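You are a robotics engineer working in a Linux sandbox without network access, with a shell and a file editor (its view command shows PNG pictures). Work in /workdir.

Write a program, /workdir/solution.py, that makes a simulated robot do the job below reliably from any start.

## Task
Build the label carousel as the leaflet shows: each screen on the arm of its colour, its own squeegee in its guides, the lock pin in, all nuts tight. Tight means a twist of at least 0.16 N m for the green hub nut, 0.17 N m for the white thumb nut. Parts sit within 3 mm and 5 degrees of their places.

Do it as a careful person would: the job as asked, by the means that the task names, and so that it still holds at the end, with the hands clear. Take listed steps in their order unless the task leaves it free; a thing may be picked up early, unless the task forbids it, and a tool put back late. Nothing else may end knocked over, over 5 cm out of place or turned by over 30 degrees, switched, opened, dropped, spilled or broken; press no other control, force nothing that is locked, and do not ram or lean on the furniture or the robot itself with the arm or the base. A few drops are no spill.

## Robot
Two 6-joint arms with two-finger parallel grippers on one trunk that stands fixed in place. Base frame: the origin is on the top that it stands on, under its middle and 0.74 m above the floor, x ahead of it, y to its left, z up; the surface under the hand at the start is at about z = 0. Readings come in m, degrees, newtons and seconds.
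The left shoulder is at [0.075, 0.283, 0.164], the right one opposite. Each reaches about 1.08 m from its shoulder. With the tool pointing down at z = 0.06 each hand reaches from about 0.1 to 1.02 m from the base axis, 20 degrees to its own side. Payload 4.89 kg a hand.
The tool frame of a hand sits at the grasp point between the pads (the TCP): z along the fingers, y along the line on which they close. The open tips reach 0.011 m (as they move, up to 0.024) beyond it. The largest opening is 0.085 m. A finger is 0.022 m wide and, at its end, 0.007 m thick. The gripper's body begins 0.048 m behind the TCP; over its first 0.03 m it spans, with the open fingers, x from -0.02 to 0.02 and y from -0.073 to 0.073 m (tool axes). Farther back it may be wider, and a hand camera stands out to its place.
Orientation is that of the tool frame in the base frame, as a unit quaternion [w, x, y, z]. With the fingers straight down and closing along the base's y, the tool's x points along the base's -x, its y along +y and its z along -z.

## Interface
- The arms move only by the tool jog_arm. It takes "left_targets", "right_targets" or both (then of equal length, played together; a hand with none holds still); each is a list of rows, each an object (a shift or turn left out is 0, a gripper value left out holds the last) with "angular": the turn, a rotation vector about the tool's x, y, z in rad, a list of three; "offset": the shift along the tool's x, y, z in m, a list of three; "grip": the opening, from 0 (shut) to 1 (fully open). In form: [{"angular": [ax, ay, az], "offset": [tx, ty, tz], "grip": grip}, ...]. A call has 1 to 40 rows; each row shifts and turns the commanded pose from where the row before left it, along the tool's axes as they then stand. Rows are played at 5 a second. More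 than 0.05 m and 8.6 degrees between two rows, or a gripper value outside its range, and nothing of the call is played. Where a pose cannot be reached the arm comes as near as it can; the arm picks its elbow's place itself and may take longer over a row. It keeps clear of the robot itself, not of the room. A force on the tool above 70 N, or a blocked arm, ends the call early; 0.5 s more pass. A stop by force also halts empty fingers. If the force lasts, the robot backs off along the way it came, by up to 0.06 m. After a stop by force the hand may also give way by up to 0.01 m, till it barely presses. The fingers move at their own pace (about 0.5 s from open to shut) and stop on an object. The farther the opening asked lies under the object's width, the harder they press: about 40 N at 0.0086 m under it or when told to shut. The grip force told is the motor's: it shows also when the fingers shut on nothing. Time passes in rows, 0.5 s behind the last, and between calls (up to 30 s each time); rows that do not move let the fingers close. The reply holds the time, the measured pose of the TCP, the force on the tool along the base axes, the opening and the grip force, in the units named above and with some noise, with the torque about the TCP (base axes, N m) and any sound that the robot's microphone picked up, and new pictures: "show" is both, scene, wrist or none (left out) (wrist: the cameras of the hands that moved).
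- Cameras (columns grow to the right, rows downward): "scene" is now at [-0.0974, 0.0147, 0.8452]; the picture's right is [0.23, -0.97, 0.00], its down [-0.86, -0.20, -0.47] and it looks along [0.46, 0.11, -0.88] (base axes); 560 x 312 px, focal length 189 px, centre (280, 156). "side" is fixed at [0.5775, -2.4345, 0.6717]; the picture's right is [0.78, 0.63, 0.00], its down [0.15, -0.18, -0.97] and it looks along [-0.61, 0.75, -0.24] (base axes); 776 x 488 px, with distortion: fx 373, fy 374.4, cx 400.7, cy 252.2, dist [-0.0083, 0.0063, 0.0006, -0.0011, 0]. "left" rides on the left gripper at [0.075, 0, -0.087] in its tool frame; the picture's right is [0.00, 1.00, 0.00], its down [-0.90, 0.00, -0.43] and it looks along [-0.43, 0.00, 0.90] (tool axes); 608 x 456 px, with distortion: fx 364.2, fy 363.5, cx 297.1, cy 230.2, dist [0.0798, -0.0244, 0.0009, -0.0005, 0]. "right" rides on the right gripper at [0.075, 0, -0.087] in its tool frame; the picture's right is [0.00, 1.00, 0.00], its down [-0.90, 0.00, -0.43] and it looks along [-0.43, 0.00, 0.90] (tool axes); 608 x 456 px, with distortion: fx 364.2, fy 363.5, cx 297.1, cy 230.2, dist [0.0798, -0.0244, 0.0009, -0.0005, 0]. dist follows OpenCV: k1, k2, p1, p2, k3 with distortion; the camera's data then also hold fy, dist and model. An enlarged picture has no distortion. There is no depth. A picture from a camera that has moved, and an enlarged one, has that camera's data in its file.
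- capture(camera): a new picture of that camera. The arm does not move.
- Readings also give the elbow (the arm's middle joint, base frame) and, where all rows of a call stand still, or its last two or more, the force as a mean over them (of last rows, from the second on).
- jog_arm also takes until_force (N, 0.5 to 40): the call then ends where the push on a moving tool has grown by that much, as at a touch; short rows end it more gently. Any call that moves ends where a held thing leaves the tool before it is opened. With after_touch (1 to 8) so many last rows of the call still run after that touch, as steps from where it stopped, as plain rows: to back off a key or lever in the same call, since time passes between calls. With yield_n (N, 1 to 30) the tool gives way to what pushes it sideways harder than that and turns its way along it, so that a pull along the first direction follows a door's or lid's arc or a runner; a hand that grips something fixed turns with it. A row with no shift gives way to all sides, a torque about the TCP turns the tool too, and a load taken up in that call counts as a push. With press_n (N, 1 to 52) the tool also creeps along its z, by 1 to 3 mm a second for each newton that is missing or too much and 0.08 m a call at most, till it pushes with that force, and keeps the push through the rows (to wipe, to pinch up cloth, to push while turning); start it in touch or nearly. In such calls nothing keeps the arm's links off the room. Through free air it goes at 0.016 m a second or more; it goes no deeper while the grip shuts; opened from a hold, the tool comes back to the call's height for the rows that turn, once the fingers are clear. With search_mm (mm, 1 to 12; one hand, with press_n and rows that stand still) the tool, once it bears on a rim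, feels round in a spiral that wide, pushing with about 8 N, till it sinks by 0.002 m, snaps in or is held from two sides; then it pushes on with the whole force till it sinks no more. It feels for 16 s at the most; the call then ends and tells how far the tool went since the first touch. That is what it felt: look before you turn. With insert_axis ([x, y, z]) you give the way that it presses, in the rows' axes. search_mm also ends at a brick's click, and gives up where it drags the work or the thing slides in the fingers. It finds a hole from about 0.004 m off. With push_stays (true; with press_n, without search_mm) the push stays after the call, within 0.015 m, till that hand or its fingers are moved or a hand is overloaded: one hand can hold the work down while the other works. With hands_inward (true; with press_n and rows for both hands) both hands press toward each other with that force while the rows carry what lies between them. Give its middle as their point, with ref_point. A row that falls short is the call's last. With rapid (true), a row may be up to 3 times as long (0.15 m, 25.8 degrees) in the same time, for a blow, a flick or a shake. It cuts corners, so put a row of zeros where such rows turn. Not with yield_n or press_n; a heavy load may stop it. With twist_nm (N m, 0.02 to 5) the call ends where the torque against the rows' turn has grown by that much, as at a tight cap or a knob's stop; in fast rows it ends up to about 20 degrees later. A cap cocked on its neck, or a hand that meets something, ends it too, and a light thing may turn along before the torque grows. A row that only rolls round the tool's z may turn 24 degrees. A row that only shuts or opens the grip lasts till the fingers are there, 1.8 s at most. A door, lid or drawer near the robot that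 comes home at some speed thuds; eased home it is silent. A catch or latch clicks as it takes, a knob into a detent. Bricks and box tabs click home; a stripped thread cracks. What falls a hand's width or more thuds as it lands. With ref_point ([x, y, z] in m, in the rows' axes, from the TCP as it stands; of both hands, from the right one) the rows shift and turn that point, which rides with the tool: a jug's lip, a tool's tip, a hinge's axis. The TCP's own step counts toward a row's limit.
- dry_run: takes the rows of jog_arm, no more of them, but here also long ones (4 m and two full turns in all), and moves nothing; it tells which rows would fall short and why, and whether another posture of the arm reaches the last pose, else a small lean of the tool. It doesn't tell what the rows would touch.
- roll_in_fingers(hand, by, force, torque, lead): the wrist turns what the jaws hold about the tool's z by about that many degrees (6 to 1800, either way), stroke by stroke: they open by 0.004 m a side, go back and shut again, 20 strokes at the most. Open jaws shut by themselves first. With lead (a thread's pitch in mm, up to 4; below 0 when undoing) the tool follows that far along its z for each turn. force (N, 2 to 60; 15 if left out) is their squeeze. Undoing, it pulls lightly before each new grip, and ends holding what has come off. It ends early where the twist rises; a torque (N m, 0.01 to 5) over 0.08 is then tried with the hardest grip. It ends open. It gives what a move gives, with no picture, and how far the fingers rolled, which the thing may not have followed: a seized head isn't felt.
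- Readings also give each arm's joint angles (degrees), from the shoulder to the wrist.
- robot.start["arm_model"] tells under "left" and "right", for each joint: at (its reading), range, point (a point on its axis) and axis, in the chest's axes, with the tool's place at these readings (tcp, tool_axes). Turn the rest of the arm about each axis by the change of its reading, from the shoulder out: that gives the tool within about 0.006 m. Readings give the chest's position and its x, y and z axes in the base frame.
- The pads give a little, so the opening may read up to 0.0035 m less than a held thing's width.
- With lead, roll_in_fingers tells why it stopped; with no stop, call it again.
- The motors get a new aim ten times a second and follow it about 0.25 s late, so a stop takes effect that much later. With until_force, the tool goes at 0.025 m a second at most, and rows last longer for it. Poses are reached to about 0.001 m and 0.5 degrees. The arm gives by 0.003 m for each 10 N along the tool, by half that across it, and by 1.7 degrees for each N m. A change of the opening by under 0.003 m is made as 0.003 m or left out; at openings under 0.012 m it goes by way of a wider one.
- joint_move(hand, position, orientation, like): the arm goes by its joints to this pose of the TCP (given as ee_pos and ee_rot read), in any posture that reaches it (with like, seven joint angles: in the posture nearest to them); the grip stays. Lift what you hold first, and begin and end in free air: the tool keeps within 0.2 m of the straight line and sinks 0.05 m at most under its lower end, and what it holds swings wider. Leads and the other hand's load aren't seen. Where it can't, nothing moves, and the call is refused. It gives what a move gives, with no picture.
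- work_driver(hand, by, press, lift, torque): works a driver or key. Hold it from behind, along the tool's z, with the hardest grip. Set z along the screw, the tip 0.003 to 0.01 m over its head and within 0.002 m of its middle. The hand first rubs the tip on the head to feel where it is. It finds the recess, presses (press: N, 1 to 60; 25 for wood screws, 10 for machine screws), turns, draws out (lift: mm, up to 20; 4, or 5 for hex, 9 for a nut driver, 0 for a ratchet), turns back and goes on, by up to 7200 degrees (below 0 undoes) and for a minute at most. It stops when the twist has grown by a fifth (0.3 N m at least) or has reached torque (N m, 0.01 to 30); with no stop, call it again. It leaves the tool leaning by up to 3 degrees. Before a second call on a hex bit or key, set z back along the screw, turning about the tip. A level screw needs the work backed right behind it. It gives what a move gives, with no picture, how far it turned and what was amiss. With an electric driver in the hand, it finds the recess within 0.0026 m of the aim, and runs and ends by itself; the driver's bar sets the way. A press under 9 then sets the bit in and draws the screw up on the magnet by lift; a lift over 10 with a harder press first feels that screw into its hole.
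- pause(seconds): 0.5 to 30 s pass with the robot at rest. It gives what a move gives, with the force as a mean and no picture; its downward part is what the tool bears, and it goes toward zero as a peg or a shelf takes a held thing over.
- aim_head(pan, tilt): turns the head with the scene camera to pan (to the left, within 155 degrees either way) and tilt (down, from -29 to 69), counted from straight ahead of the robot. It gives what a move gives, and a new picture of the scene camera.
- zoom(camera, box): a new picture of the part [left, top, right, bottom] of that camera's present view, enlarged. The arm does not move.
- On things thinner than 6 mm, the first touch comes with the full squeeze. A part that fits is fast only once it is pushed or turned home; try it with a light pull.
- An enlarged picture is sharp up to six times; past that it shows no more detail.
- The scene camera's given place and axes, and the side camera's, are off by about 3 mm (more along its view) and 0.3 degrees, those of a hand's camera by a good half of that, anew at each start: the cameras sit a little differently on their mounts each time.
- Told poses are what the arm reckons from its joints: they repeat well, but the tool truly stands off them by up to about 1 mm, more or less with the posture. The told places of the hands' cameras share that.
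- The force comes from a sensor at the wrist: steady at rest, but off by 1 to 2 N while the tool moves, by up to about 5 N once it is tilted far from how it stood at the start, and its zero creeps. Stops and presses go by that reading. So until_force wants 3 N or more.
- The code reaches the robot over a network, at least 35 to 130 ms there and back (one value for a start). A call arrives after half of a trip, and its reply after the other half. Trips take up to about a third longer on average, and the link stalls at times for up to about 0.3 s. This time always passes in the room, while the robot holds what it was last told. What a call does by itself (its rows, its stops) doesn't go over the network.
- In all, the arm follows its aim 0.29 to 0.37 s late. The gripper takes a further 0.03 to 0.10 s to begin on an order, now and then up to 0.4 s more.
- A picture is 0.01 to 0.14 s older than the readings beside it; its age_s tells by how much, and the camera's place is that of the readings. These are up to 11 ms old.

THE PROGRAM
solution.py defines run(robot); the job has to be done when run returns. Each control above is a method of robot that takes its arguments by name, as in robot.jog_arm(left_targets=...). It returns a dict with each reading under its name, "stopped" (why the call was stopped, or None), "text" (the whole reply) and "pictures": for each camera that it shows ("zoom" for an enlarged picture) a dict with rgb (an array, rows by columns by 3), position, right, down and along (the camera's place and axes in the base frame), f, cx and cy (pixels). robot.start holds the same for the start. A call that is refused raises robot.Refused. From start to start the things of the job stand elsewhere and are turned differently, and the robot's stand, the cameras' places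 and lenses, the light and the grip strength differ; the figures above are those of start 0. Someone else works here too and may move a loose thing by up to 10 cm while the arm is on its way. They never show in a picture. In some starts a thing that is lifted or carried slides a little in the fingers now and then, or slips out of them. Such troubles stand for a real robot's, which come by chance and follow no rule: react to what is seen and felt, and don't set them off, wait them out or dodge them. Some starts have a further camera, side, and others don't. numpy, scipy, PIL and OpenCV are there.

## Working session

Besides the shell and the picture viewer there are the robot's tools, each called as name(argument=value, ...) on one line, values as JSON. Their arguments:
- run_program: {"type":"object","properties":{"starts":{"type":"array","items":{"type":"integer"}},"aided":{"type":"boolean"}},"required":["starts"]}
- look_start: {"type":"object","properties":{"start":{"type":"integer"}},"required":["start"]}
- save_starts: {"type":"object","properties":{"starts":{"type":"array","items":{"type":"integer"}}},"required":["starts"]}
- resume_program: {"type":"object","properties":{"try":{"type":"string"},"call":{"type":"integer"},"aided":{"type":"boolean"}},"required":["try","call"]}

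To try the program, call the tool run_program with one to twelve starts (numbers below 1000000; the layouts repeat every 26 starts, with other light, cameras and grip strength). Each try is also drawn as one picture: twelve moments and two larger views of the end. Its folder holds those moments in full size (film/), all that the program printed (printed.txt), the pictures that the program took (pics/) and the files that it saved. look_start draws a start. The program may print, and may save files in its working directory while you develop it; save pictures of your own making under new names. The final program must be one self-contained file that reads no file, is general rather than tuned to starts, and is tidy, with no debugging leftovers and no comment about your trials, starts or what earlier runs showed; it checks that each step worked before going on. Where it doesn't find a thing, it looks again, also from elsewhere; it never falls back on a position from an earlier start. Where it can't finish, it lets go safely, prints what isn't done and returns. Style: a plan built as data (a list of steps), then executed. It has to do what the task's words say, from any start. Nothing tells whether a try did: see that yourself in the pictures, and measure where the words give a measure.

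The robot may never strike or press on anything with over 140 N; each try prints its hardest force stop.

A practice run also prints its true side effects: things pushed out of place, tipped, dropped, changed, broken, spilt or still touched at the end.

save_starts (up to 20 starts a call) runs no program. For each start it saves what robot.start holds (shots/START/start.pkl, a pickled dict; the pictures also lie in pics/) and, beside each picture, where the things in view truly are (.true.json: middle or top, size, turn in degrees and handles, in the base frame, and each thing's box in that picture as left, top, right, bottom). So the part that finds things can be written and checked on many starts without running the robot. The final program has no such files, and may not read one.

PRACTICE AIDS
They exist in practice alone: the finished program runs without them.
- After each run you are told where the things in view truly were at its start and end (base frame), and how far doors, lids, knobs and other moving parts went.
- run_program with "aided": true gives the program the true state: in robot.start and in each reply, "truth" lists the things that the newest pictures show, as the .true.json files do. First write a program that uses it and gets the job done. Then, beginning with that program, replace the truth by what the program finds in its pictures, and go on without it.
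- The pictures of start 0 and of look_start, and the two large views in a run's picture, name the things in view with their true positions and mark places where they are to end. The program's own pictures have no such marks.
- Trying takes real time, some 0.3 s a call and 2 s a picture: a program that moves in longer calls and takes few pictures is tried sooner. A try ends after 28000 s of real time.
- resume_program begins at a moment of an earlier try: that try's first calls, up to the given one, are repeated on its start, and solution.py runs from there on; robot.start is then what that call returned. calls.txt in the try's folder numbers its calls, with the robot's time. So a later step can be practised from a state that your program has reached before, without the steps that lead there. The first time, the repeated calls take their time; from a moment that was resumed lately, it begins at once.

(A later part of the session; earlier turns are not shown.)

```bash
cd /workdir && cat src/00_head.py src/10_shapes.py src/15_kit.py
```

```text
"""Build the label carousel from its kit with two arms and their hand cameras.

Parts are described as a few boxes and cylinders.  The same description serves to
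find them in pictures, to measure them by their edges, and to plan moves round them.
The job itself is the list PLAN near the end of the file.
"""
import itertools
import re
from collections import Counter, namedtuple
from copy import copy
from dataclasses import dataclass
from functools import cache

import cv2
import numpy as np
from scipy import fft
from scipy.spatial.transform import Rotation

MM = 1e-3
DEG = np.pi / 180
UP = np.array([0.0, 0.0, 1.0])


class Trouble(Exception):
    """A step did not go as it should; it may be tried again."""


# ---------------------------------------------------------------- poses (4 x 4 matrices)

def shift(x=0.0, y=0.0, z=0.0):
    pose = np.eye(4)
    pose[:3, 3] = x, y, z
    return pose


def turn(axis, angle):
    """Rotation about the x, y or z axis."""
    i, j = {"x": (1, 2), "y": (2, 0), "z": (0, 1)}[axis]
    pose = np.eye(4)
    pose[i, i] = pose[j, j] = np.cos(angle)
    pose[j, i] = np.sin(angle)
    pose[i, j] = -pose[j, i]
    return pose


def flat(x, y, yaw=0.0, z=0.0):
    """Pose of something that stands level."""
    return shift(x, y, z) @ turn("z", yaw)


def twist(six):
    """Pose from a shift and a rotation vector."""
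    pose = shift(*six[:3])
    pose[:3, :3] = Rotation.from_rotvec(six[3:]).as_matrix()
    return pose


def untwist(pose):
    return np.r_[pose[:3, 3], Rotation.from_matrix(pose[:3, :3]).as_rotvec()]


def inverse(pose):
    back = np.eye(4)
    back[:3, :3] = pose[:3, :3].T
    back[:3, 3] = -pose[:3, :3].T @ pose[:3, 3]
    return back


def apply(pose, points):
    return np.asarray(points) @ pose[:3, :3].T + pose[:3, 3]


def yaw_of(pose):
    return np.arctan2(pose[1, 0], pose[0, 0])


def lean_of(pose):
    """Angle between a pose's z axis and the vertical, upward."""
    return np.arccos(np.clip(pose[2, 2], -1, 1))


def wrap(angle):
    return (angle + np.pi) % (2 * np.pi) - np.pi


def norm(vectors):
    return np.sqrt(np.einsum("...i,...i", vectors, vectors))


def unit(vectors):
    return vectors / np.maximum(norm(vectors), 1e-12)[..., None]


def raised(pose, height):
    return shift(z=height) @ pose


def apart(a, b):
    """Level distance between two poses."""
    return float(norm(a[:2, 3] - b[:2, 3]))


# ---------------------------------------------------------------- shapes

Solid = namedtuple("Solid", "round centre half colour trust")


def box(x0, x1, y0, y1, z0, z1, colour=None, trust=1.0):
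    """A box, in mm.  One without height is a mark on a face; trust weighs its edges."""
    low, high = np.array([x0, y0, z0]) * MM, np.array([x1, y1, z1]) * MM
    return Solid(False, (low + high) / 2, np.abs(high - low) / 2, colour, trust)


def disc(x, y, radius, z0, z1, colour=None, trust=1.0):
    """An upright cylinder, in mm.  One without height is a mark or the mouth of a hole."""
    centre = np.array([x, y, (z0 + z1) / 2]) * MM
    return Solid(True, centre, np.array([radius, radius, (z1 - z0) / 2]) * MM, colour, trust)


def quarter_turned(solid, quarters):
    """The solid after so many quarter turns about the z axis."""
    rotation = turn("z", quarters * np.pi / 2)[:3, :3].round()
    return solid._replace(centre=rotation @ solid.centre, half=np.abs(rotation @ solid.half))


def rim(solid, height, spacing):
    """Points, tangents and outward normals round a solid at one height."""
    if solid.round:
        count = max(20, int(2 * np.pi * solid.half[0] / spacing))
        angle = (np.arange(count) + 0.5) * 2 * np.pi / count
        out = np.c_[np.cos(angle), np.sin(angle), np.zeros(count)]
        points = out * solid.half[0]
    else:
        points, out = [], []
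        for i, sign in itertools.product((0, 1), (-1, 1)):
            count = max(2, int(2 * solid.half[1 - i] / spacing))
            side = np.zeros((count, 3))
            side[:, 1 - i] = ((np.arange(count) + 0.5) / count * 2 - 1) * solid.half[1 - i]
            side[:, i] = sign * solid.half[i]
            points.append(side)
            out.append(np.tile(np.eye(3)[i] * sign, (count, 1)))
        points, out = np.vstack(points), np.vstack(out)
    return points + [*solid.centre[:2], height], np.cross(UP, out), out


class Shape:
    """A rigid thing made of solids, in its own frame.  Its profile, if it has one, is how it looks from the side."""

    def __init__(self, solids, spacing=1.5 * MM, profile=None):
        self.solids, self.spacing, self.profile = solids, spacing, profile
        self.bodies = [s for s in solids if s.half[2] > 0]
        self.centres = np.array([s.centre for s in self.bodies])
        self.halves = np.array([s.half for s in self.bodies])
        self.rounds = np.array([s.round for s in self.bodies])
        self.low = (self.centres - self.halves).min(0)
        self.high = (self.centres + self.halves).max(0)
        self.middle = (self.low + self.high) / 2
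        self.radius = float(norm(self.high - self.middle))
        self.corners = np.array(list(itertools.product(*zip(self.low, self.high))))
        self.surround = self.corners + 8 * MM * np.sign(self.corners - self.middle)  # with some room to spare
        self.paint = {}  # for each colour, points that show it
        for number, solid in enumerate(solids):
            if solid.colour:
                earlier = self.paint.get(solid.colour, np.zeros((0, 3)))
                self.paint[solid.colour] = np.vstack([earlier, self._open_face(solid, solids[number + 1:])])

    @staticmethod
    def _open_face(solid, others):
        """Points just under a solid's top, where none of the others stands on it."""
        grid = np.array(list(itertools.product(np.linspace(-0.9, 0.9, 11), np.linspace(-0.9, 0.9, 11), [1])))
        points = solid.centre + solid.half * (grid[norm(grid[:, :2]) < 0.92] if solid.round else grid)
        for other in others:
            if abs(other.centre[2] - other.half[2] - solid.centre[2] - solid.half[2]) < MM:
                gap = np.abs(points - other.centre)[:, :2] / (other.half[:2] + 0.4 * MM)
                points = points[(norm(gap) if other.round else gap.max(1)) > 1]
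        return points - min(solid.half[2], 3 * MM) * UP

    @cache
    def skin(self, spacing):
        """Points along the bodies' rims that lie about so far apart, with the outer corners among them."""
        corners = [s.centre + s.half * list(itertools.product((-1, 1), repeat=3)) for s in self.bodies if not s.round]
        rims = [rim(s, s.centre[2] + sign * s.half[2], spacing / 3)[0] for s in self.bodies for sign in (-1, 1)]
        points, kept = np.vstack(corners + rims), []
        points = points[np.argsort(-norm(points - self.middle))]
        while len(points):
            kept.append(points[0])
            points = points[norm(points - points[0]) > 0.7 * spacing]
        return np.array(kept)

    def distances(self, points):
        """Signed distance of each body (first axis) from each point."""
        column = (-1,) + (1,) * (np.ndim(points) - 1)
        x, y, z = (np.abs(points[..., i] - self.centres[:, i].reshape(column)) for i in range(3))
        x[self.rounds] = np.sqrt(x[self.rounds] ** 2 + y[self.rounds] ** 2)
        y[self.rounds] = -1.0
        x, y, z = (offset - half.reshape(column) for offset, half in zip((x, y, z), self.halves.T))
        outside = np.sqrt(np.maximum(x, 0) ** 2 + np.maximum(y, 0) ** 2 + np.maximum(z, 0) ** 2)
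        return outside + np.minimum(np.maximum(np.maximum(x, y), z), 0)

    def distance(self, points):
        return self.distances(points).min(0)

    def hides(self, eye, points, slack=0.3 * MM):
        """Which points lie behind or inside a body, seen from the eye."""
        start = eye - self.centres
        way = (points - eye)[:, None, :] + 1e-12
        half = self.halves - slack
        a, b = (-half - start) / way, (half - start) / way
        near, far = np.minimum(a, b), np.maximum(a, b)
        speed = (way[..., :2] ** 2).sum(-1)
        closest = -(way[..., :2] * start[:, :2]).sum(-1) / speed
        inside = closest ** 2 - ((start[:, :2] ** 2).sum(-1) - half[:, 0] ** 2) / speed
        chord = np.where(inside > 0, np.sqrt(np.abs(inside)), -1.0)
        enter = np.where(self.rounds, closest - chord, near[..., :2].max(-1))
        leave = np.where(self.rounds, closest + chord, far[..., :2].min(-1))
        enter, leave = np.maximum(enter, near[..., 2]), np.minimum(leave, far[..., 2])
        return ((enter < leave) & (enter < 1) & (leave > 0)).any(-1)

    def in_profile(self, eye):
        return self.profile is not None and abs(unit(eye - self.middle)[2]) < 0.5

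    def edges(self, eye):
        """Rows of point, tangent and trust for the edges seen from the eye."""
        if self.in_profile(eye):
            return self.profile.edges(eye)
        rows, up = [], 1 if unit(eye - self.middle)[2] > -0.7 else -1
        for s in (s for s in self.solids if s.trust):
            bottom, top = s.centre[2] - up * s.half[2], s.centre[2] + up * s.half[2]
            lines = [(*rim(s, top, self.spacing), s.trust)]
            if top != bottom:
                lines.append((*rim(s, bottom, self.spacing), s.trust * 0.3))
                lines += [(*line, s.trust * 0.7) for line in self._uprights(s, eye, bottom, top)]
            for points, tangents, out, trust in lines:
                free = ~self._buried(s, points + 0.3 * MM * (out - up * UP))
                rows.append(np.c_[points, tangents, np.full(len(points), trust)][free])
        rows = np.vstack(rows)
        return rows[~self.hides(eye, rows[:, :3])]

    def _uprights(self, solid, eye, bottom, top):
        """The vertical edges of a box, or the outline of a cylinder's wall."""
        if solid.round:
            toward = eye[:2] - solid.centre[:2]
            if norm(toward) < 1.5 * solid.half[0]:
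                return
            bearing, spread = np.arctan2(*toward[::-1]), np.arccos(solid.half[0] / norm(toward))
            outs = [(np.cos(bearing + s), np.sin(bearing + s), 0) for s in (-spread, spread)]
        else:
            outs = [(x, y, 0) for x in (-1, 1) for y in (-1, 1)]
        count = max(2, int(abs(top - bottom) / self.spacing))
        heights = bottom + (np.arange(count) + 0.5) / count * (top - bottom)
        for out in np.array(outs):
            foot = solid.centre * [1, 1, 0] + out * solid.half
            yield foot + heights[:, None] * UP, np.tile(UP, (count, 1)), out

    def _buried(self, solid, points):
        """Which points lie in another body of the solid's colour, so that no edge shows."""
        alike = np.array([b is not solid and b.colour == solid.colour for b in self.bodies])
        if solid.half[2] == 0 or not alike.any():
            return np.zeros(len(points), bool)
        return self.distances(points)[alike].min(0) < 0


# ---------------------------------------------------------------- the kit

# A place for the pads: its point on the resting part, the lowest the tips may go and the width (in mm),
# the hand's heading and its leans from the vertical (in degrees), and how much it is disliked.
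Grip = namedtuple("Grip", "x y floor width heading leans cost", defaults=(0, (0, 12, 24, 36), 0.0))
SPARE = 1.0  # a grip that is disliked this much serves only to get a part out of an awkward place
# A way to lie on the bench: the part's pose over a level frame, the height at which it is searched for,
# how many turns look the same (0: all), where it can be gripped and, if the part cannot be mounted from
# there, the rest into which it is turned next.
Rest = namedtuple("Rest", "pose level symmetry grips then", defaults=(None,))
Kind = namedtuple("Kind", "shape symmetry rests")  # a part is laid out in its first rest; it may fall into the others


def spare(x, y, floor, width, heading=0):
    return Grip(x, y, floor, width, heading, (0, 15, 30, 43, 55), SPARE)


def upright(solids, level, symmetry, grips, spacing=1.5, profile=None):
    return Kind(Shape(solids, spacing * MM, profile), symmetry, [Rest(np.eye(4), level * MM, symmetry, grips)])


def tipped(angle, height):
    """The pose of a part that is turned about its y axis (degrees), with its origin at a height (mm)."""
    return shift(z=height * MM) @ turn("y", angle * DEG)


def toppling(kind, pose, level, symmetry, grips):
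    """The kind with a further rest, from which it is turned into its last one."""
    return kind._replace(rests=[*kind.rests, Rest(pose, level * MM, symmetry, grips, kind.rests[-1])])


def on_ledge(rest, height):
    return rest._replace(pose=raised(rest.pose, height), level=rest.level + height)


def washer(radius, colour):
    solids = [disc(0, 0, radius, 0, 8, colour), disc(0, 0, 6.4, 8, 8)]
    grips = [Grip(0, 0, 1.5, 2 * radius, 0, (0, 12, 24)), spare(0, 0, 1.5, 2 * radius)]
    return upright(solids, 8, 0, grips, spacing=1)


def knurled_nut(radius, neck, insert, bore, colour):
    solids = [disc(0, 0, neck, 0, 5, colour, 0.3), disc(0, 0, radius - 0.3, 5, 14.1, colour, 0.3),
              disc(0, 0, insert, 15, 15, "brass", 2), disc(0, 0, bore, 15, 15, "dark", 2),
              disc(0, 0, neck, 0, 0, trust=2), disc(0, 0, bore, 0, 0, trust=2)]
    profile = Shape([disc(0, 0, neck, 0, 5), disc(0, 0, neck, 0, 0, trust=0.7),
                     disc(0, 0, radius - 0.3, 5, 14.5), disc(0, 0, radius - 0.3, 5, 5, trust=0.7)], MM)
    width = 2 * radius
    nut = upright(solids, 15, 0, [Grip(0, 0, 4.5, width), spare(0, 0, 2, width)], 1, profile)
    nut = toppling(nut, tipped(90, radius), radius + 4, 1, [spare(x, 0, radius - 10.5, width) for x in (10, 18)])
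    return toppling(nut, tipped(180, 15), 13, 0, [spare(x, 0, 1.5, width) for x in (0, 18 - radius)])


def screen(colour):
    """A screen, with its origin where the spindle will be."""
    solids = [box(31, 78, -12, 12, 0, 16, colour), box(78, 87, -42, 42, 0, 16, "wood"),
              box(169, 178, -42, 42, 0, 16, "wood"), box(87, 169, -42, -33, 0, 16, "wood"),
              box(87, 169, 33, 42, 0, 16, "wood"), box(86, 170, -34, 34, 0, 2, trust=0),
              disc(40, 0, 3.35, 16, 16, trust=2), disc(60, 0, 3.35, 16, 16, trust=2)]
    solids += [box(x - 1.5, x + 1.5, side * 22, side * 33, 16, 27, trust=0.3)
               for x in (153.2, 167.8) for side in (-1, 1)]
    grips = [Grip(x, 0, 3, 24, 0, cost=cost) for x, cost in ((63, 0), (55, 0.2), (46, 0.5))]
    grips += [spare(x, 0, 3, 24) for x in (42, 62)] + [spare(116, y, 5, 9) for y in (-37.5, 37.5)]
    grips += [spare(x, y, 5, 9, 90) for x, y in ((82.5, -28), (82.5, 28), (173.5, 0))]
    on_end = toppling(upright(solids, 16, 1, grips, spacing=2), tipped(90, 178), 100, 1, [spare(19, 0, 112, 24)])
    return toppling(on_end, tipped(185.5, 13), 27, 1, [spare(-x, 0, 4, 24) for x in (45, 63)])


def squeegee(colour):
    """A squeegee stands in its rack; one that has fallen lies on its face."""
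    shape = Shape([box(-2, 2, -25, 25, 30, 44, colour, 0), box(-5, 5, -31.5, 31.5, 8, 54),
                   box(-2, 2, -31.5, 31.5, 0, 8, trust=0)])
    lying = Rest(shift(z=5 * MM) @ turn("y", np.pi / 2), 10 * MM, 1,
                 [Grip(40, 0, 1.5, 63, 0, (45, 54)), *(spare(x, 0, 1.5, 63) for x in (14, 30, 46)),
                  *(spare(27, y, 1.5, 54, 90) for y in (-22, 0, 22))])
    standing = Rest(np.eye(4), 54 * MM, 2, [Grip(0, 0, 33, 63), Grip(0, 0, 38, 10, 90, cost=0.9)])
    return Kind(shape, 2, [standing, lying])


COLOURS = ("yellow", "red", "blue", "black")  # the rotor's arms, a quarter turn apart
LOCK = 25.5  # x and y of the lock pin's hole, in the rotor and in the base

BASE = upright(
    [box(-50, 172, -50, 50, 0, 9, "slate", 0.4), box(98, 158, -13, 13, 9, 45.5, "slate", 0.4),
     disc(0, 0, 15, 9, 46, "slate"), disc(0, 0, 6, 46, 79.5), disc(0, 0, 4, 79.5, 93, trust=0.5),
     disc(0, 0, 3, 94.5, 94.5), disc(LOCK, LOCK, 7, 9, 53, "slate"), disc(LOCK, LOCK, 3.4, 53, 53, trust=2),
     disc(108, 0, 3, 45.5, 53), disc(148, 0, 3, 45.5, 53)],
    9, 1, [Grip(110, 0, 20, 26, 0)], spacing=2)
ROTOR = upright(
    [disc(0, 0, 48, 0, 8, "metal", 0.4), disc(0, 0, 12, 8, 20, "metal"), disc(0, 0, 6.25, 20, 20, trust=2),
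     disc(LOCK, LOCK, 3.45, 8, 8, "dark", 2)]
    + [quarter_turned(solid, k) for k, colour in enumerate(COLOURS) for solid in (
        box(30, 77, -15, 15, 0, 8, "metal"), box(15, 30, -9, 9, 8, 8, colour), box(66, 75, -13, 13, 8, 8, colour),
        disc(40, 0, 3, 8, 24, trust=0.4), disc(60, 0, 3, 8, 33, trust=0.4))],
    8, 1, [Grip(0, 0, 9.5, 23, 22.5 + 45 * k, (0, 12, 24)) for k in range(4)], spacing=2)
PLATEN = upright([box(-40, 40, -28, 28, 0, 12, "white"), disc(-20, 0, 3.5, 12, 12, trust=2),
                  disc(20, 0, 3.5, 12, 12, trust=2)],
                 12, 2, [Grip(0, 0, 2, 56), spare(0, 0, 2, 80, 90), *(spare(x, 0, 2, 56) for x in (-26, 0, 26))])
PIN = Kind(
    Shape([disc(0, 0, 5, 4, 9, "orange", 0), disc(0, 0, 7, 0, 16, trust=0.5), disc(0, 0, 7, 0, 0, trust=1.5),
           disc(0, 0, 6, 16, 17, trust=0.5), disc(0, 0, 3, -17, 0, trust=0.6), disc(0, 0, 1.9, -19, -17, trust=0),
           disc(0, 0, 1.9, -19, -19)], MM),
    0, [Rest(shift(z=7 * MM) @ turn("y", -np.pi / 2), 7 * MM, 1,
             [Grip(-12, 0, 1.5, 14, 0, (0, 24, 45, 54)), *(spare(x, 0, 1.5, 14) for x in (-19, -9, 1)),
              *(spare(1, y, 1.5, 36, 90) for y in (-6, 0, 6))])])
PIN = toppling(PIN, tipped(-180, 17), 17, 0, [spare(x, 0, 1.5, 14) for x in (0, -10.5)])
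KINDS = {"base": BASE, "rotor": ROTOR, "platen": PLATEN, "lock pin": PIN,
         "bearing ring": washer(16, "brass"), "collar": washer(13, "white"),
         "hub nut": knurled_nut(17, 8, 6.4, 4.25, "green"), "thumb nut": knurled_nut(12, 7, 5.4, 3.25, "white"),
         **{f"{colour} screen": screen(colour) for colour in COLOURS},
         **{f"{colour} squeegee": squeegee(colour) for colour in COLOURS}}

SCREENS = [KINDS[f"{colour} screen"].shape for colour in COLOURS]
STENCIL = np.array(list(itertools.product(range(100, 149, 3), range(-24, 25, 4), [1]))) * MM  # on a screen's mesh

# The work place, in the frame of the squeegee rack, which is screwed to the bench.
SLOTS = (-51, -17, 17, 51)
RACK = upright([box(x - 5, x + 5, -31.5, 31.5, 28, 60, colour)
                for x, colour in zip(SLOTS, ("red", "black", "yellow", "blue"))], 60, 1, [])
BENCH = (-557 * MM, 290 * MM), (-200 * MM, 600 * MM)  # x and y range in which parts can lie
MAT = (-430 * MM, 90 * MM), (-60 * MM, 540 * MM)  # and in which they may be laid down
TABLE = Shape([box(-1500, 1500, -1500, 1500, -100, 0)])
CLUTTER = Shape([box(-1500, 1500, -1500, 1500, -100, 40)])  # loose parts anywhere stay below this
WALLS = Shape([box(-1500, 500, 617, 900, -100, 1500), box(303, 600, -1500, 900, -100, 1500),
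               box(-305, -205, 596, 620, 400, 505)])  # left wall, front wall, light switch
FIXTURES = [Shape([solid]) for solid in (
    box(-72, 72, -36, 36, 0, 28),  # the rack
    box(-126, -74, 374, 398, 0, 18),  # the pin's stand
    box(-161, -7, -198, -55, 0, 30),  # the neighbouring kit: tubes, starters, feet, box
    box(-220, -166, -600, -192, 0, 60), box(-274, -250, -600, -178, 0, 28), box(-145, 45, -750, -218, 0, 60))]
LEAFLET = Shape([box(152 * k / 10, 192, -210, 210, 0, 26.5 * (k + 1)) for k in range(10)])
LEAFLET_STAND, OTHER_LEAFLET = flat(94 * MM, 279 * MM), flat(94 * MM, -376 * MM)  # this kit's one stands loose
PAGE, PAGE_SLOPE = Shape([box(0, 300, -210, 210, -1, 0)], 4 * MM), turn("y", -60 * DEG)
```

```bash
cd /workdir && cat src/20_arm.py src/30_vision.py
```

```text
# ---------------------------------------------------------------- the arms' geometry

UPPER_ARM, FOREARM, SHOULDER_SIDE, WRIST_SIDE, WRIST_OUT, TOOL = 0.425, 0.392, 0.138, 0.134, 0.1, 0.242
FULL_OPENING = 0.085
# An arm is a row of capsules: three for the shoulder and upper arm, two for the elbow, three for the forearm and
# three for the wrist.  Each has a radius, and is covered by so many balls.  The hand comes after them.
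LINK_RADII = np.array([72, 83, 50, 91, 65, 65, 42, 64, 42, 42, 42]) * MM
LINK_BALLS = [(link, t) for link, count in enumerate((4, 3, 12, 2, 3, 3, 11, 3, 6, 6, 7))
              for t in np.linspace(0, 1, count)]
ELBOW, FOREARMS, WRIST, HAND = 3, 5, 8, 11
FEET, FOOT_RADIUS = np.array([[0.06, -0.42], [0.06, 0.42]]), 0.103
ROBOT_FRAME = [
    *(Shape([disc(x, y, 76, 0, 246), disc(x, y, 95, 23, 87), disc(x, y, FOOT_RADIUS / MM, 33, 74)])
      for x, y in FEET / MM),
    Shape([disc(0, 0, 52, 0, 90), box(-120, 76, -29, 29, 78, 108)]),  # the trunk
    Shape([disc(-13 * k, 0, 28, 108 + 55 * k, 165 + 55 * k) for k in range(12)]  # the slanting mast with the head
          + [box(-190, -50, -70, 70, 770, 920)])]
PARKING = {"left": np.array([80, -3, 24, 21, 90, 0]) * DEG, "right": np.array([-20, -5, 80, 75, 90, -20]) * DEG}
POINTING_DOWN = turn("y", np.pi)
CAMERA = shift(0.075, 0, -0.087) @ turn("y", -25.5 * DEG) @ turn("z", np.pi / 2)  # in the tool's frame


def tip_reach(opening):
    """How far the finger tips reach beyond the TCP; they swing forward as they shut."""
    return np.sqrt(0.0575 ** 2 - (opening / 2 - 0.0055) ** 2) - 0.0333


def finger_shape(opening):
    """The fingers as they block the hand camera's view, in the tool's frame."""
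    w, tip = opening / 2 / MM, tip_reach(opening) / MM
    return Shape([box(-x, x, side * (w + y0), side * (w + y1), tip - z0, tip - z1) for side in (-1, 1)
                  for x, y0, y1, z0, z1 in ((12.2, -1.2, 8.5, 39, -1.2), (9, 7, 15, 45, 5), (16, -1, 35, 60, 38))])


def hand_balls(opening):
    """Rows of centre, radius and wanted clearance that cover the hand, in the tool's frame."""
    opening = min(opening, FULL_OPENING)
    w, tip = opening / 2 / MM, tip_reach(opening) / MM
    half = [(x, w + 3.5, tip - z, 3.7, 0.6) for x in (-7.5, -2.5, 2.5, 7.5) for z in (4, 9, 15, 21, 27, 33)]
    half += [(x, w + y, tip, 0, 0.6) for x in (-11, 0, 11) for y in (0, 7)]
    half += [(x, w + 10, tip - z, 3.8, 1) for x in (-4, 4) for z in range(10, 41, 6)]
    half += [(x, w + y, tip - 49, 9, 3) for x in (-6, 6) for y in (7, 16, 25)]
    half += [(x, w + 25 + t * (36 - w), tip - 49 - t * (tip + 30), 13, 4) for x in (-7, 7) for t in (0.3, 0.65, 1)]
    half += [(0, 20, -68, 22, 4), (0, 30, -88, 22, 4), (-43, 8, -91, 17, 4), (-43, 8, -110, 17, 4)]
    rows = half + [(x, -y, z, r, c) for x, y, z, r, c in half]
    rows += [(0, 0, -118, 42, 4), (0, 0, -145, 40, 4), (52, 0, -115, 10, 4), (82, 0, -99, 24, 4)]
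    return np.array(rows) * MM


def load_balls(shape, pose):
    """The same for a thing that is held at the given pose in the tool's frame."""
    points = apply(pose, shape.skin(np.clip(shape.radius / 4, 6 * MM, 16 * MM)))
    return np.c_[points, np.tile([0, -0.5 * MM], (len(points), 1))]


def segment_distances(points, ends):
    """Distances (poses, segments, points) from points (poses, points, 3) to segments (poses, segments, 2, 3)."""
    start, way = ends[:, :, 0], ends[:, :, 1] - ends[:, :, 0]
    columns, length = points.transpose(0, 2, 1), norm(way)[..., None]
    along = (way @ columns - (way * start).sum(-1)[..., None]) / length
    squared = norm(points)[:, None] ** 2 - 2 * start @ columns + norm(start)[..., None] ** 2
    return np.sqrt(np.abs(squared - along ** 2 + (along - np.clip(along, 0, length)) ** 2))


class Chain:
    """Kinematics of one arm, elbow up and wrist outward.  The right arm mirrors the left."""

    def __init__(self, model, chest):
        foot = np.add(model["point"][0], chest)
        self.mirror = np.array([1.0, np.sign(foot[1]), 1.0])
        self.foot = foot * self.mirror
        self.low, self.high = np.delete(model["range"], 2, axis=0).T * DEG + [[4 * DEG], [-4 * DEG]]
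        self.low[[2, 4]] = 14 * DEG, 20 * DEG  # keep away from the stretched elbow and wrist
        self.high[4] = 160 * DEG
        self.refused = []  # postures that the robot has said it cannot take

    @staticmethod
    def _plane(heading):
        c, s, zero = np.cos(heading), np.sin(heading), np.zeros_like(heading)
        return np.stack([c, s, zero], -1), np.stack([-s, c, zero], -1)

    def forward(self, joints):
        """The capsules' end points (n, 11, 2, 3) and the tool's poses (n, 4, 4)."""
        q = np.atleast_2d(joints).T[..., None]
        out, side = self._plane(-q[0, :, 0])
        upper, fore, pitch = (np.sin(a) * out + np.cos(a) * UP for a in (q[1], q[1] + q[2], q[1] + q[2] - q[3]))
        ahead = np.cross(side, pitch)
        shoulder = self.foot - SHOULDER_SIDE * side
        elbow = shoulder + UPPER_ARM * upper
        bend = elbow + 0.131 * side
        wrist = bend + FOREARM * fore
        knuckle = wrist - 0.127 * side
        centre = knuckle + WRIST_OUT * ahead
        z = -np.sin(q[4]) * pitch - np.cos(q[4]) * side
        x = -np.cos(q[5]) * ahead + np.sin(q[5]) * np.cross(z, ahead)
        links = np.stack([self.foot - 0.04 * side, shoulder, shoulder - 0.005 * upper, shoulder + 0.045 * upper,
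                          shoulder + 0.08 * upper, elbow - 0.08 * upper,
                          elbow - 0.034 * upper - 0.012 * side, elbow - 0.032 * upper - 0.012 * side,
                          elbow, bend - 0.008 * side, bend - 0.008 * side, bend - 0.008 * side + 0.065 * fore,
                          bend + 0.08 * fore, wrist - 0.08 * fore, wrist - 0.065 * fore, wrist, wrist, knuckle,
                          knuckle - 0.02 * ahead, centre, centre - 0.02 * z, centre + 0.09 * z], 1)
        tools = np.tile(np.eye(4), (len(z), 1, 1))
        x, z = x * self.mirror, z * self.mirror
        tools[:, :3] = np.stack([x, np.cross(z, x), z, centre * self.mirror + TOOL * z], -1)
        return (links * self.mirror).reshape(len(z), -1, 2, 3), tools

    def solve(self, tools):
        """Joint angles (n, 6) for tool poses; not a number where there are none."""
        tools = np.reshape(tools, (-1, 4, 4))
        x, z = tools[:, :3, 0] * self.mirror, tools[:, :3, 2] * self.mirror
        centre = tools[:, :3, 3] * self.mirror - TOOL * z - self.foot
        with np.errstate(invalid="ignore"):
            heading = np.arctan2(centre[:, 1], centre[:, 0]) + np.arcsin(WRIST_SIDE / norm(centre[:, :2]))
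            out, side = self._plane(heading)
            pitch = np.arctan2(-(z * out).sum(1), -z[:, 2])
            ahead = np.cos(pitch)[:, None] * out - np.sin(pitch)[:, None] * UP
            wrist = centre - WRIST_OUT * ahead
            r, h = (wrist * out).sum(1), wrist[:, 2]
            elbow = np.arccos((r * r + h * h - UPPER_ARM ** 2 - FOREARM ** 2) / (2 * UPPER_ARM * FOREARM))
            lift = np.arctan2(r, h) - np.arctan2(FOREARM * np.sin(elbow), UPPER_ARM + FOREARM * np.cos(elbow))
            swing = np.arccos(-(z * side).sum(1))
        roll = np.arctan2((np.cross(ahead, x) * z).sum(1), -(ahead * x).sum(1))
        return np.c_[-wrap(heading), lift, elbow, lift + elbow - pitch, swing, roll]

    def margin(self, joints):
        """By what angle postures lie within the joints' ranges, with the wrist well ahead of the foot."""
        q = np.atleast_2d(joints)
        ahead = (UPPER_ARM * np.sin(q[:, 1]) + FOREARM * np.sin(q[:, 1] + q[:, 2])
                 + WRIST_OUT * np.cos(q[:, 1] + q[:, 2] - q[:, 3]))
        refused = [np.abs((q - posture) * [1, 1, 1, 0.6, 0.6, 0.2]).max(1) - 5 * DEG for posture in self.refused]
        return np.column_stack([q - self.low, self.high - q, (ahead - 0.06) / UPPER_ARM, *refused]).min(1)


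# ---------------------------------------------------------------- clearance and paths

PLENTY = 0.04  # clearance beyond which nothing is measured
LINK_CLEARANCE = 8 * MM


class Space:
    """Where one arm can go, with a given hand, among (shape, pose) obstacles and the other arm."""

    def __init__(self, chain, hand, obstacles, other_arm):
        self.chain, self.hand, self.other_arm = chain, hand, other_arm
        self.obstacles = [(shape, inverse(pose), apply(pose, shape.corners)) for shape, pose in obstacles]
        self.link, self.along = (np.array(column) for column in zip(*LINK_BALLS))
        self.radii = np.r_[LINK_RADII[self.link] + LINK_CLEARANCE, hand[:, 3] + hand[:, 4]]
        # The shoulder swings low over the bench, and cannot get past a tall thing there.
        self.swings = np.linspace(PARKING["left"][0], -np.pi, 66)
        shoulders = chain.forward(np.c_[self.swings, np.zeros((66, 5))])[0][:, 1, 0]
        gaps = [shape.distance(apply(back, shoulders)) for shape, back, corners in self.obstacles
                if 0.065 < corners[:, 2].max() < 0.15 and shape not in (*ROBOT_FRAME, CLUTTER)]
        gaps = np.min([*gaps, np.ones(66)], axis=0) - LINK_RADII[1] - LINK_CLEARANCE / 2
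        self.passage = np.minimum.accumulate(gaps)

    def clearance(self, joints, berth=0.0):
        """Clearance to spare in each posture; the hand keeps a further berth from everything."""
        joints = np.atleast_2d(joints)
        passage = np.interp(-joints[:, 0], -self.swings, self.passage)
        spare = np.nan_to_num(np.minimum(self.chain.margin(joints) * UPPER_ARM, passage), nan=-1.0)
        allowed = np.flatnonzero(spare > -PLENTY)
        for first in range(0, len(allowed), 100):
            batch = allowed[first:first + 100]
            spare[batch] = np.minimum(spare[batch], self._clearance(joints[batch], berth))
        return spare

    def _clearance(self, joints, berth):
        links, tools = self.chain.forward(joints)
        t = self.along[:, None]
        points = np.concatenate([links[:, self.link, 0] * (1 - t) + links[:, self.link, 1] * t,
                                 self.hand[:, :3] @ tools[:, :3, :3].transpose(0, 2, 1) + tools[:, None, :3, 3]], 1)
        link = np.r_[self.link, np.full(len(self.hand), HAND)]
        radii = self.radii + berth * (link == HAND)
        spare = np.full(points.shape[:2], PLENTY)
        centres = np.ascontiguousarray(np.moveaxis(points, 2, 0))
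        low, high = centres - radii - PLENTY, centres + radii + PLENTY
        for shape, back, corners in self.obstacles:
            near = (link >= ELBOW) | (shape not in (*ROBOT_FRAME, CLUTTER))
            for axis in range(3):
                near = near & (low[axis] < corners[:, axis].max()) & (high[axis] > corners[:, axis].min())
            if near.any():
                gaps = shape.distance(apply(back, points[near])) - np.broadcast_to(radii, near.shape)[near]
                spare[near] = np.minimum(spare[near], gaps)
        ends, thickness = self.other_arm
        for first, others, sizes in ((0, ends[None], thickness + 15 * MM),
                                     (WRIST + 1, links[:, :FOREARMS], LINK_RADII[:FOREARMS]),
                                     (HAND, links[:, FOREARMS:WRIST], LINK_RADII[FOREARMS:WRIST] - 4 * MM)):
            chosen = link >= first
            gaps = (segment_distances(points[:, chosen], others) - sizes[:, None]).min(1) - self.radii[chosen]
            spare[:, chosen] = np.minimum(spare[:, chosen], gaps - 6 * MM * (link[chosen] == HAND))
        return spare.min(1)

    def clear_lines(self, starts, ends, count, least=0.0):
        """Which straight moves of the tool keep more than the least clearance at so many points."""
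        starts, ends = np.broadcast_arrays(np.reshape(starts, (-1, 4, 4)), np.reshape(ends, (-1, 4, 4)))
        first = self.chain.solve(starts)
        clear = self.clearance(first) > least
        for t in np.linspace(1, 0, count, endpoint=False):
            if clear.any():
                joints = self.chain.solve(starts[clear] * (1 - t) + ends[clear] * t)
                clear[clear] = (np.abs(joints - first[clear]).max(1) < 70 * DEG) & (self.clearance(joints) > least)
        return clear


class Roadmap:
    """Ways through a space on which the hand keeps a berth, and the clearance stays over the least."""

    def __init__(self, space, berth, least=0.0):
        self.space, self.berth, self.least = space, berth, least

    def passable(self, a, b):
        """Whether the joints can go straight from a to b."""
        count = int(np.abs((b - a) * [1, 1, 1, 0.6, 0.6, 0.3]).max() / (0.35 * DEG + 2 * self.berth)) + 2
        between = np.linspace(a, b, count)
        return all((self.space.clearance(part, self.berth) > self.least).all() for part in (between[2::5], between))

    def path(self, start, goal):
        """Postures that lead from start to goal by straight moves of the joints, or None."""
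        if self.passable(start, goal):
            return [start, goal]
        random = np.random.default_rng(0)
        trees = [[(start, None)], [(goal, None)]]
        low = np.maximum(np.minimum(start, goal) - 50 * DEG, self.space.chain.low)
        high = np.minimum(np.maximum(start, goal) + 50 * DEG, self.space.chain.high)
        for attempt in range(400):
            here, there = trees[attempt % 2], trees[1 - attempt % 2]
            aim = random.uniform(low, high)
            if not self._grow(here, aim, 1):
                continue
            if self._grow(there, here[-1][0], 20) and np.allclose(there[-1][0], here[-1][0]):
                return self._shorten(self._branch(trees[0])[::-1] + self._branch(trees[1])[1:])
        return None

    def _grow(self, tree, aim, strides):
        """Extend a search tree from its nearest node toward aim; tell whether it grew."""
        node, size = int(np.argmin([norm(q - aim) for q, _ in tree])), len(tree)
        for _ in range(strides):
            q = tree[node][0]
            further = q + (aim - q) * min(1.0, 30 * DEG / max(norm(aim - q), 1e-9))
            if not self.passable(q, further):
                break
            tree.append((further, node))
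            node = len(tree) - 1
            if np.allclose(further, aim):
                break
        return len(tree) > size

    @staticmethod
    def _branch(tree):
        postures, node = [], len(tree) - 1
        while node is not None:
            posture, node = tree[node]
            postures.append(posture)
        return postures

    def _shorten(self, postures):
        kept, i = [postures[0]], 0
        while i < len(postures) - 1:
            i = next(j for j in range(len(postures) - 1, i, -1)
                     if j == i + 1 or self.passable(postures[i], postures[j]))
            kept.append(postures[i])
        return kept


# ---------------------------------------------------------------- measuring by edges

class View:
    """A picture without distortion and the pose of the camera that took it."""

    def __init__(self, picture, mount=np.eye(4)):
        self.rgb, self.f = picture["rgb"], picture["f"]
        self.centre = np.array([picture["cx"], picture["cy"]], float)
        self.size = np.array(self.rgb.shape[1::-1])
        self.told = shift(*picture["position"])
        axes = np.c_[picture["right"], picture["down"], picture["along"]]
        self.told[:3, :3] = Rotation.from_matrix(axes).as_matrix()
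        self.pose = self.told @ mount
        self.tone = cv2.GaussianBlur(np.sqrt(self.rgb.astype(np.float32) / 255 + 0.02), (0, 0), 0.8)
        self.blockers = []

    @property
    def eye(self):
        return self.pose[:3, 3]

    def project(self, points):
        """Pixels and depths of points."""
        local = apply(inverse(self.pose), points)
        depth = np.maximum(local[..., 2], 1e-3)
        return local[..., :2] / depth[..., None] * self.f + self.centre, depth

    def sample(self, image, pixels):
        pixels = pixels.astype(np.float32)
        return cv2.remap(image, pixels[..., 0], pixels[..., 1], cv2.INTER_LINEAR,
                         borderMode=cv2.BORDER_REPLICATE)

    def sees(self, points, others=(), border=4):
        """Which points are in the picture and hidden by none of the (shape, pose) others."""
        pixels, _ = self.project(points)
        seen = ((pixels > border) & (pixels < self.size - 1 - border)).all(-1)
        for shape, pose in (*self.blockers, *others):
            if seen.any():
                back = inverse(pose)
                seen[seen] = ~shape.hides(apply(back, self.eye), apply(back, points[seen]))
        return seen


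Matches = namedtuple("Matches", "points normals gaps weights trust whole pixel")


def match_edges(view, shape, pose, reach, others=()):
    """Look across each visible edge of the shape, up to reach, for the edge in the picture.

    Each match says how far (gaps) a model point is from the found edge, along a normal.
    """
    rows = shape.edges(apply(inverse(pose), view.eye))
    points, tangents = apply(pose, rows[:, :3]), rows[:, 3:6] @ pose[:3, :3].T
    rays = unit(points - view.eye)
    normals = np.cross(rays, tangents)
    keep = (norm(normals) > 0.25) & view.sees(points, others)
    if keep.sum() < 8:
        return None
    points, normals, rays = points[keep], unit(normals[keep]), rays[keep]
    pixel = float(np.median(view.project(points)[1])) / view.f
    step = max(0.5 * pixel, reach / 25)
    count = int(np.ceil(max(reach, 2 * pixel) / step))
    across = np.arange(-count - 2, count + 3) * step
    along = np.cross(normals, rays) * max(pixel, 0.25 * MM)
    profile = sum(view.sample(view.tone, view.project(
        (points + k * along)[:, None] + across[:, None] * normals[:, None])[0]) for k in (-1, 0, 1)) / 3
    slope = norm(profile[:, 2:] - profile[:, :-2]) * pixel / (2 * step)
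    left, middle, right = slope[:, :-2], slope[:, 1:-1], slope[:, 2:]
    places = across[2:-2]
    merit = np.where((middle >= left) & (middle > right), np.sqrt(middle), 0)
    best = (merit * np.exp(-(places / (count * step)) ** 2)).argmax(1)
    left, middle, right, merit = (a[np.arange(len(best)), best] for a in (left, middle, right, merit))
    bend = np.minimum(left - 2 * middle + right, -1e-9)
    gaps = places[best] + step * np.clip(0.5 * (left - right) / bend, -0.5, 0.5)
    weights = np.clip((merit ** 2 - 0.004) / 0.016, 0, 1)
    return Matches(points, normals, gaps, weights, rows[keep, 6], rows[:, 6].sum(), pixel)


def inliers(matches, width):
    """Robust weights: one for a match that fits, zero beyond the width."""
    width = max(width, 1.5 * matches.pixel)
    return matches.weights * np.clip(1 - (matches.gaps / width) ** 2, 0, 1) ** 2


def leverage(matches, frame):
    """How the gaps close under a small twist of the given frame."""
    arms = np.cross(matches.points - frame[:3, 3], matches.normals)
    return np.c_[matches.normals @ frame[:3, :3], arms @ frame[:3, :3]]


# How much of a shape's edges the pictures confirm: of those in sight (score), in all (count), of its outline (share).
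Fit = namedtuple("Fit", "pose score count share")
STANDING = np.array([10 * MM, 10 * MM, 0.3 * MM, 0.15 * DEG, 0.15 * DEG, 15 * DEG])  # how far a pose may be off


def narrowing(reach):
    """Search widths for the rounds of a fit."""
    return np.geomspace(reach, 0.5 * MM, 8)


def add_evidence(normal, matches, jacobian, reach):
    """Add a picture's matches to the normal equations, kept as one wide matrix."""
    weights = inliers(matches, 1.5 * reach) * matches.trust / max(0.7 * MM, 2 * matches.pixel) ** 2
    normal += (jacobian * weights[:, None]).T @ np.c_[jacobian, matches.gaps]


def agreement(views, shape, pose, others=()):
    found = [m for m in (match_edges(view, shape, pose, MM, others) for view in views) if m]
    if not found:
        return Fit(pose, 0.0, 0.0, 0.0)
    count = sum(inliers(m, max(0.8 * MM, 2 * m.pixel)) @ m.trust for m in found)
    return Fit(pose, count / sum(m.trust.sum() for m in found), count, count / sum(m.whole for m in found))


def fit(views, shape, pose, reach=3 * MM, spread=STANDING, frame=None, others=()):
    """Move a shape until its edges meet those in the pictures; it may twist by about spread in the frame."""
    frame = shift(*apply(pose, shape.middle)) if frame is None else frame
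    within, moved = inverse(frame) @ pose, np.zeros(6)
    for width in narrowing(reach):
        normal = np.c_[np.diag(spread ** -2), -moved * spread ** -2]
        for view in views:
            matches = match_edges(view, shape, frame @ twist(moved) @ within, width, others)
            if matches:
                add_evidence(normal, matches, leverage(matches, frame @ twist(moved)), width)
        moved += np.linalg.solve(normal[:, :6], normal[:, 6])
    return agreement(views, shape, frame @ twist(moved) @ within, others)


def best_fit(views, shape, pose, spread=STANDING, frame=None, others=()):
    """Fit a shape from its supposed pose and, while the match is poor, from poses round that."""
    frame = shift(*apply(pose, shape.middle)) if frame is None else frame
    best = fit(views, shape, pose, 2.5 * MM, spread, frame, others)
    steps = np.r_[[4 * MM] * 3, [min(3.5 * MM / shape.radius, 12 * DEG)] * 3]
    for times, axis in itertools.product((1, -1, 2, -2, 3, -3), range(6)):
        if best.score > 0.8:
            break
        if abs(times) * steps[axis] < 2.5 * spread[axis]:
            start = frame @ twist(np.eye(6)[axis] * times * steps) @ inverse(frame) @ pose
            found = fit(views, shape, start, 2.5 * MM, spread, frame, others)
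            if found.score > best.score + 0.02 and found.count > best.count:
                best = found
    return best


def calibrate(views, shape, pose):
    """From views of one standing thing, find how the camera truly sits on its mount."""
    alone = [best_fit([view], shape, pose, np.r_[STANDING[:2], 3 * MM, STANDING[3:]]) for view in views]
    rows = [np.c_[-view.told[:3, :3], np.eye(3, 2), (found.pose - pose)[:3, 3]] * found.score ** 4
            for view, found in zip(views, alone)]
    rows = np.vstack([*rows, 0.05 * np.eye(5, 6)])
    guess = np.linalg.lstsq(rows[:, :5], rows[:, 5], rcond=None)[0]  # the shifts of the camera and of the thing
    pose = shift(*guess[3:]) @ pose
    spread, moved = np.r_[[2 * MM] * 3, [0.25 * DEG] * 3, STANDING], np.r_[guess[:3], np.zeros(9)]
    for width in np.repeat(narrowing(3 * MM), 2):
        normal = np.c_[np.diag(spread ** -2), -moved * spread ** -2]
        frame = pose @ twist(moved[6:])
        for view in views:
            view.pose = view.told @ twist(moved[:6])
            matches = match_edges(view, shape, frame, width)
            if matches:
                add_evidence(normal, matches, np.c_[-leverage(matches, view.pose), leverage(matches, frame)], width)
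        moved += np.linalg.solve(normal[:, :12], normal[:, 12])
    return twist(moved[:6]), agreement(views, shape, pose @ twist(moved[6:]))
```

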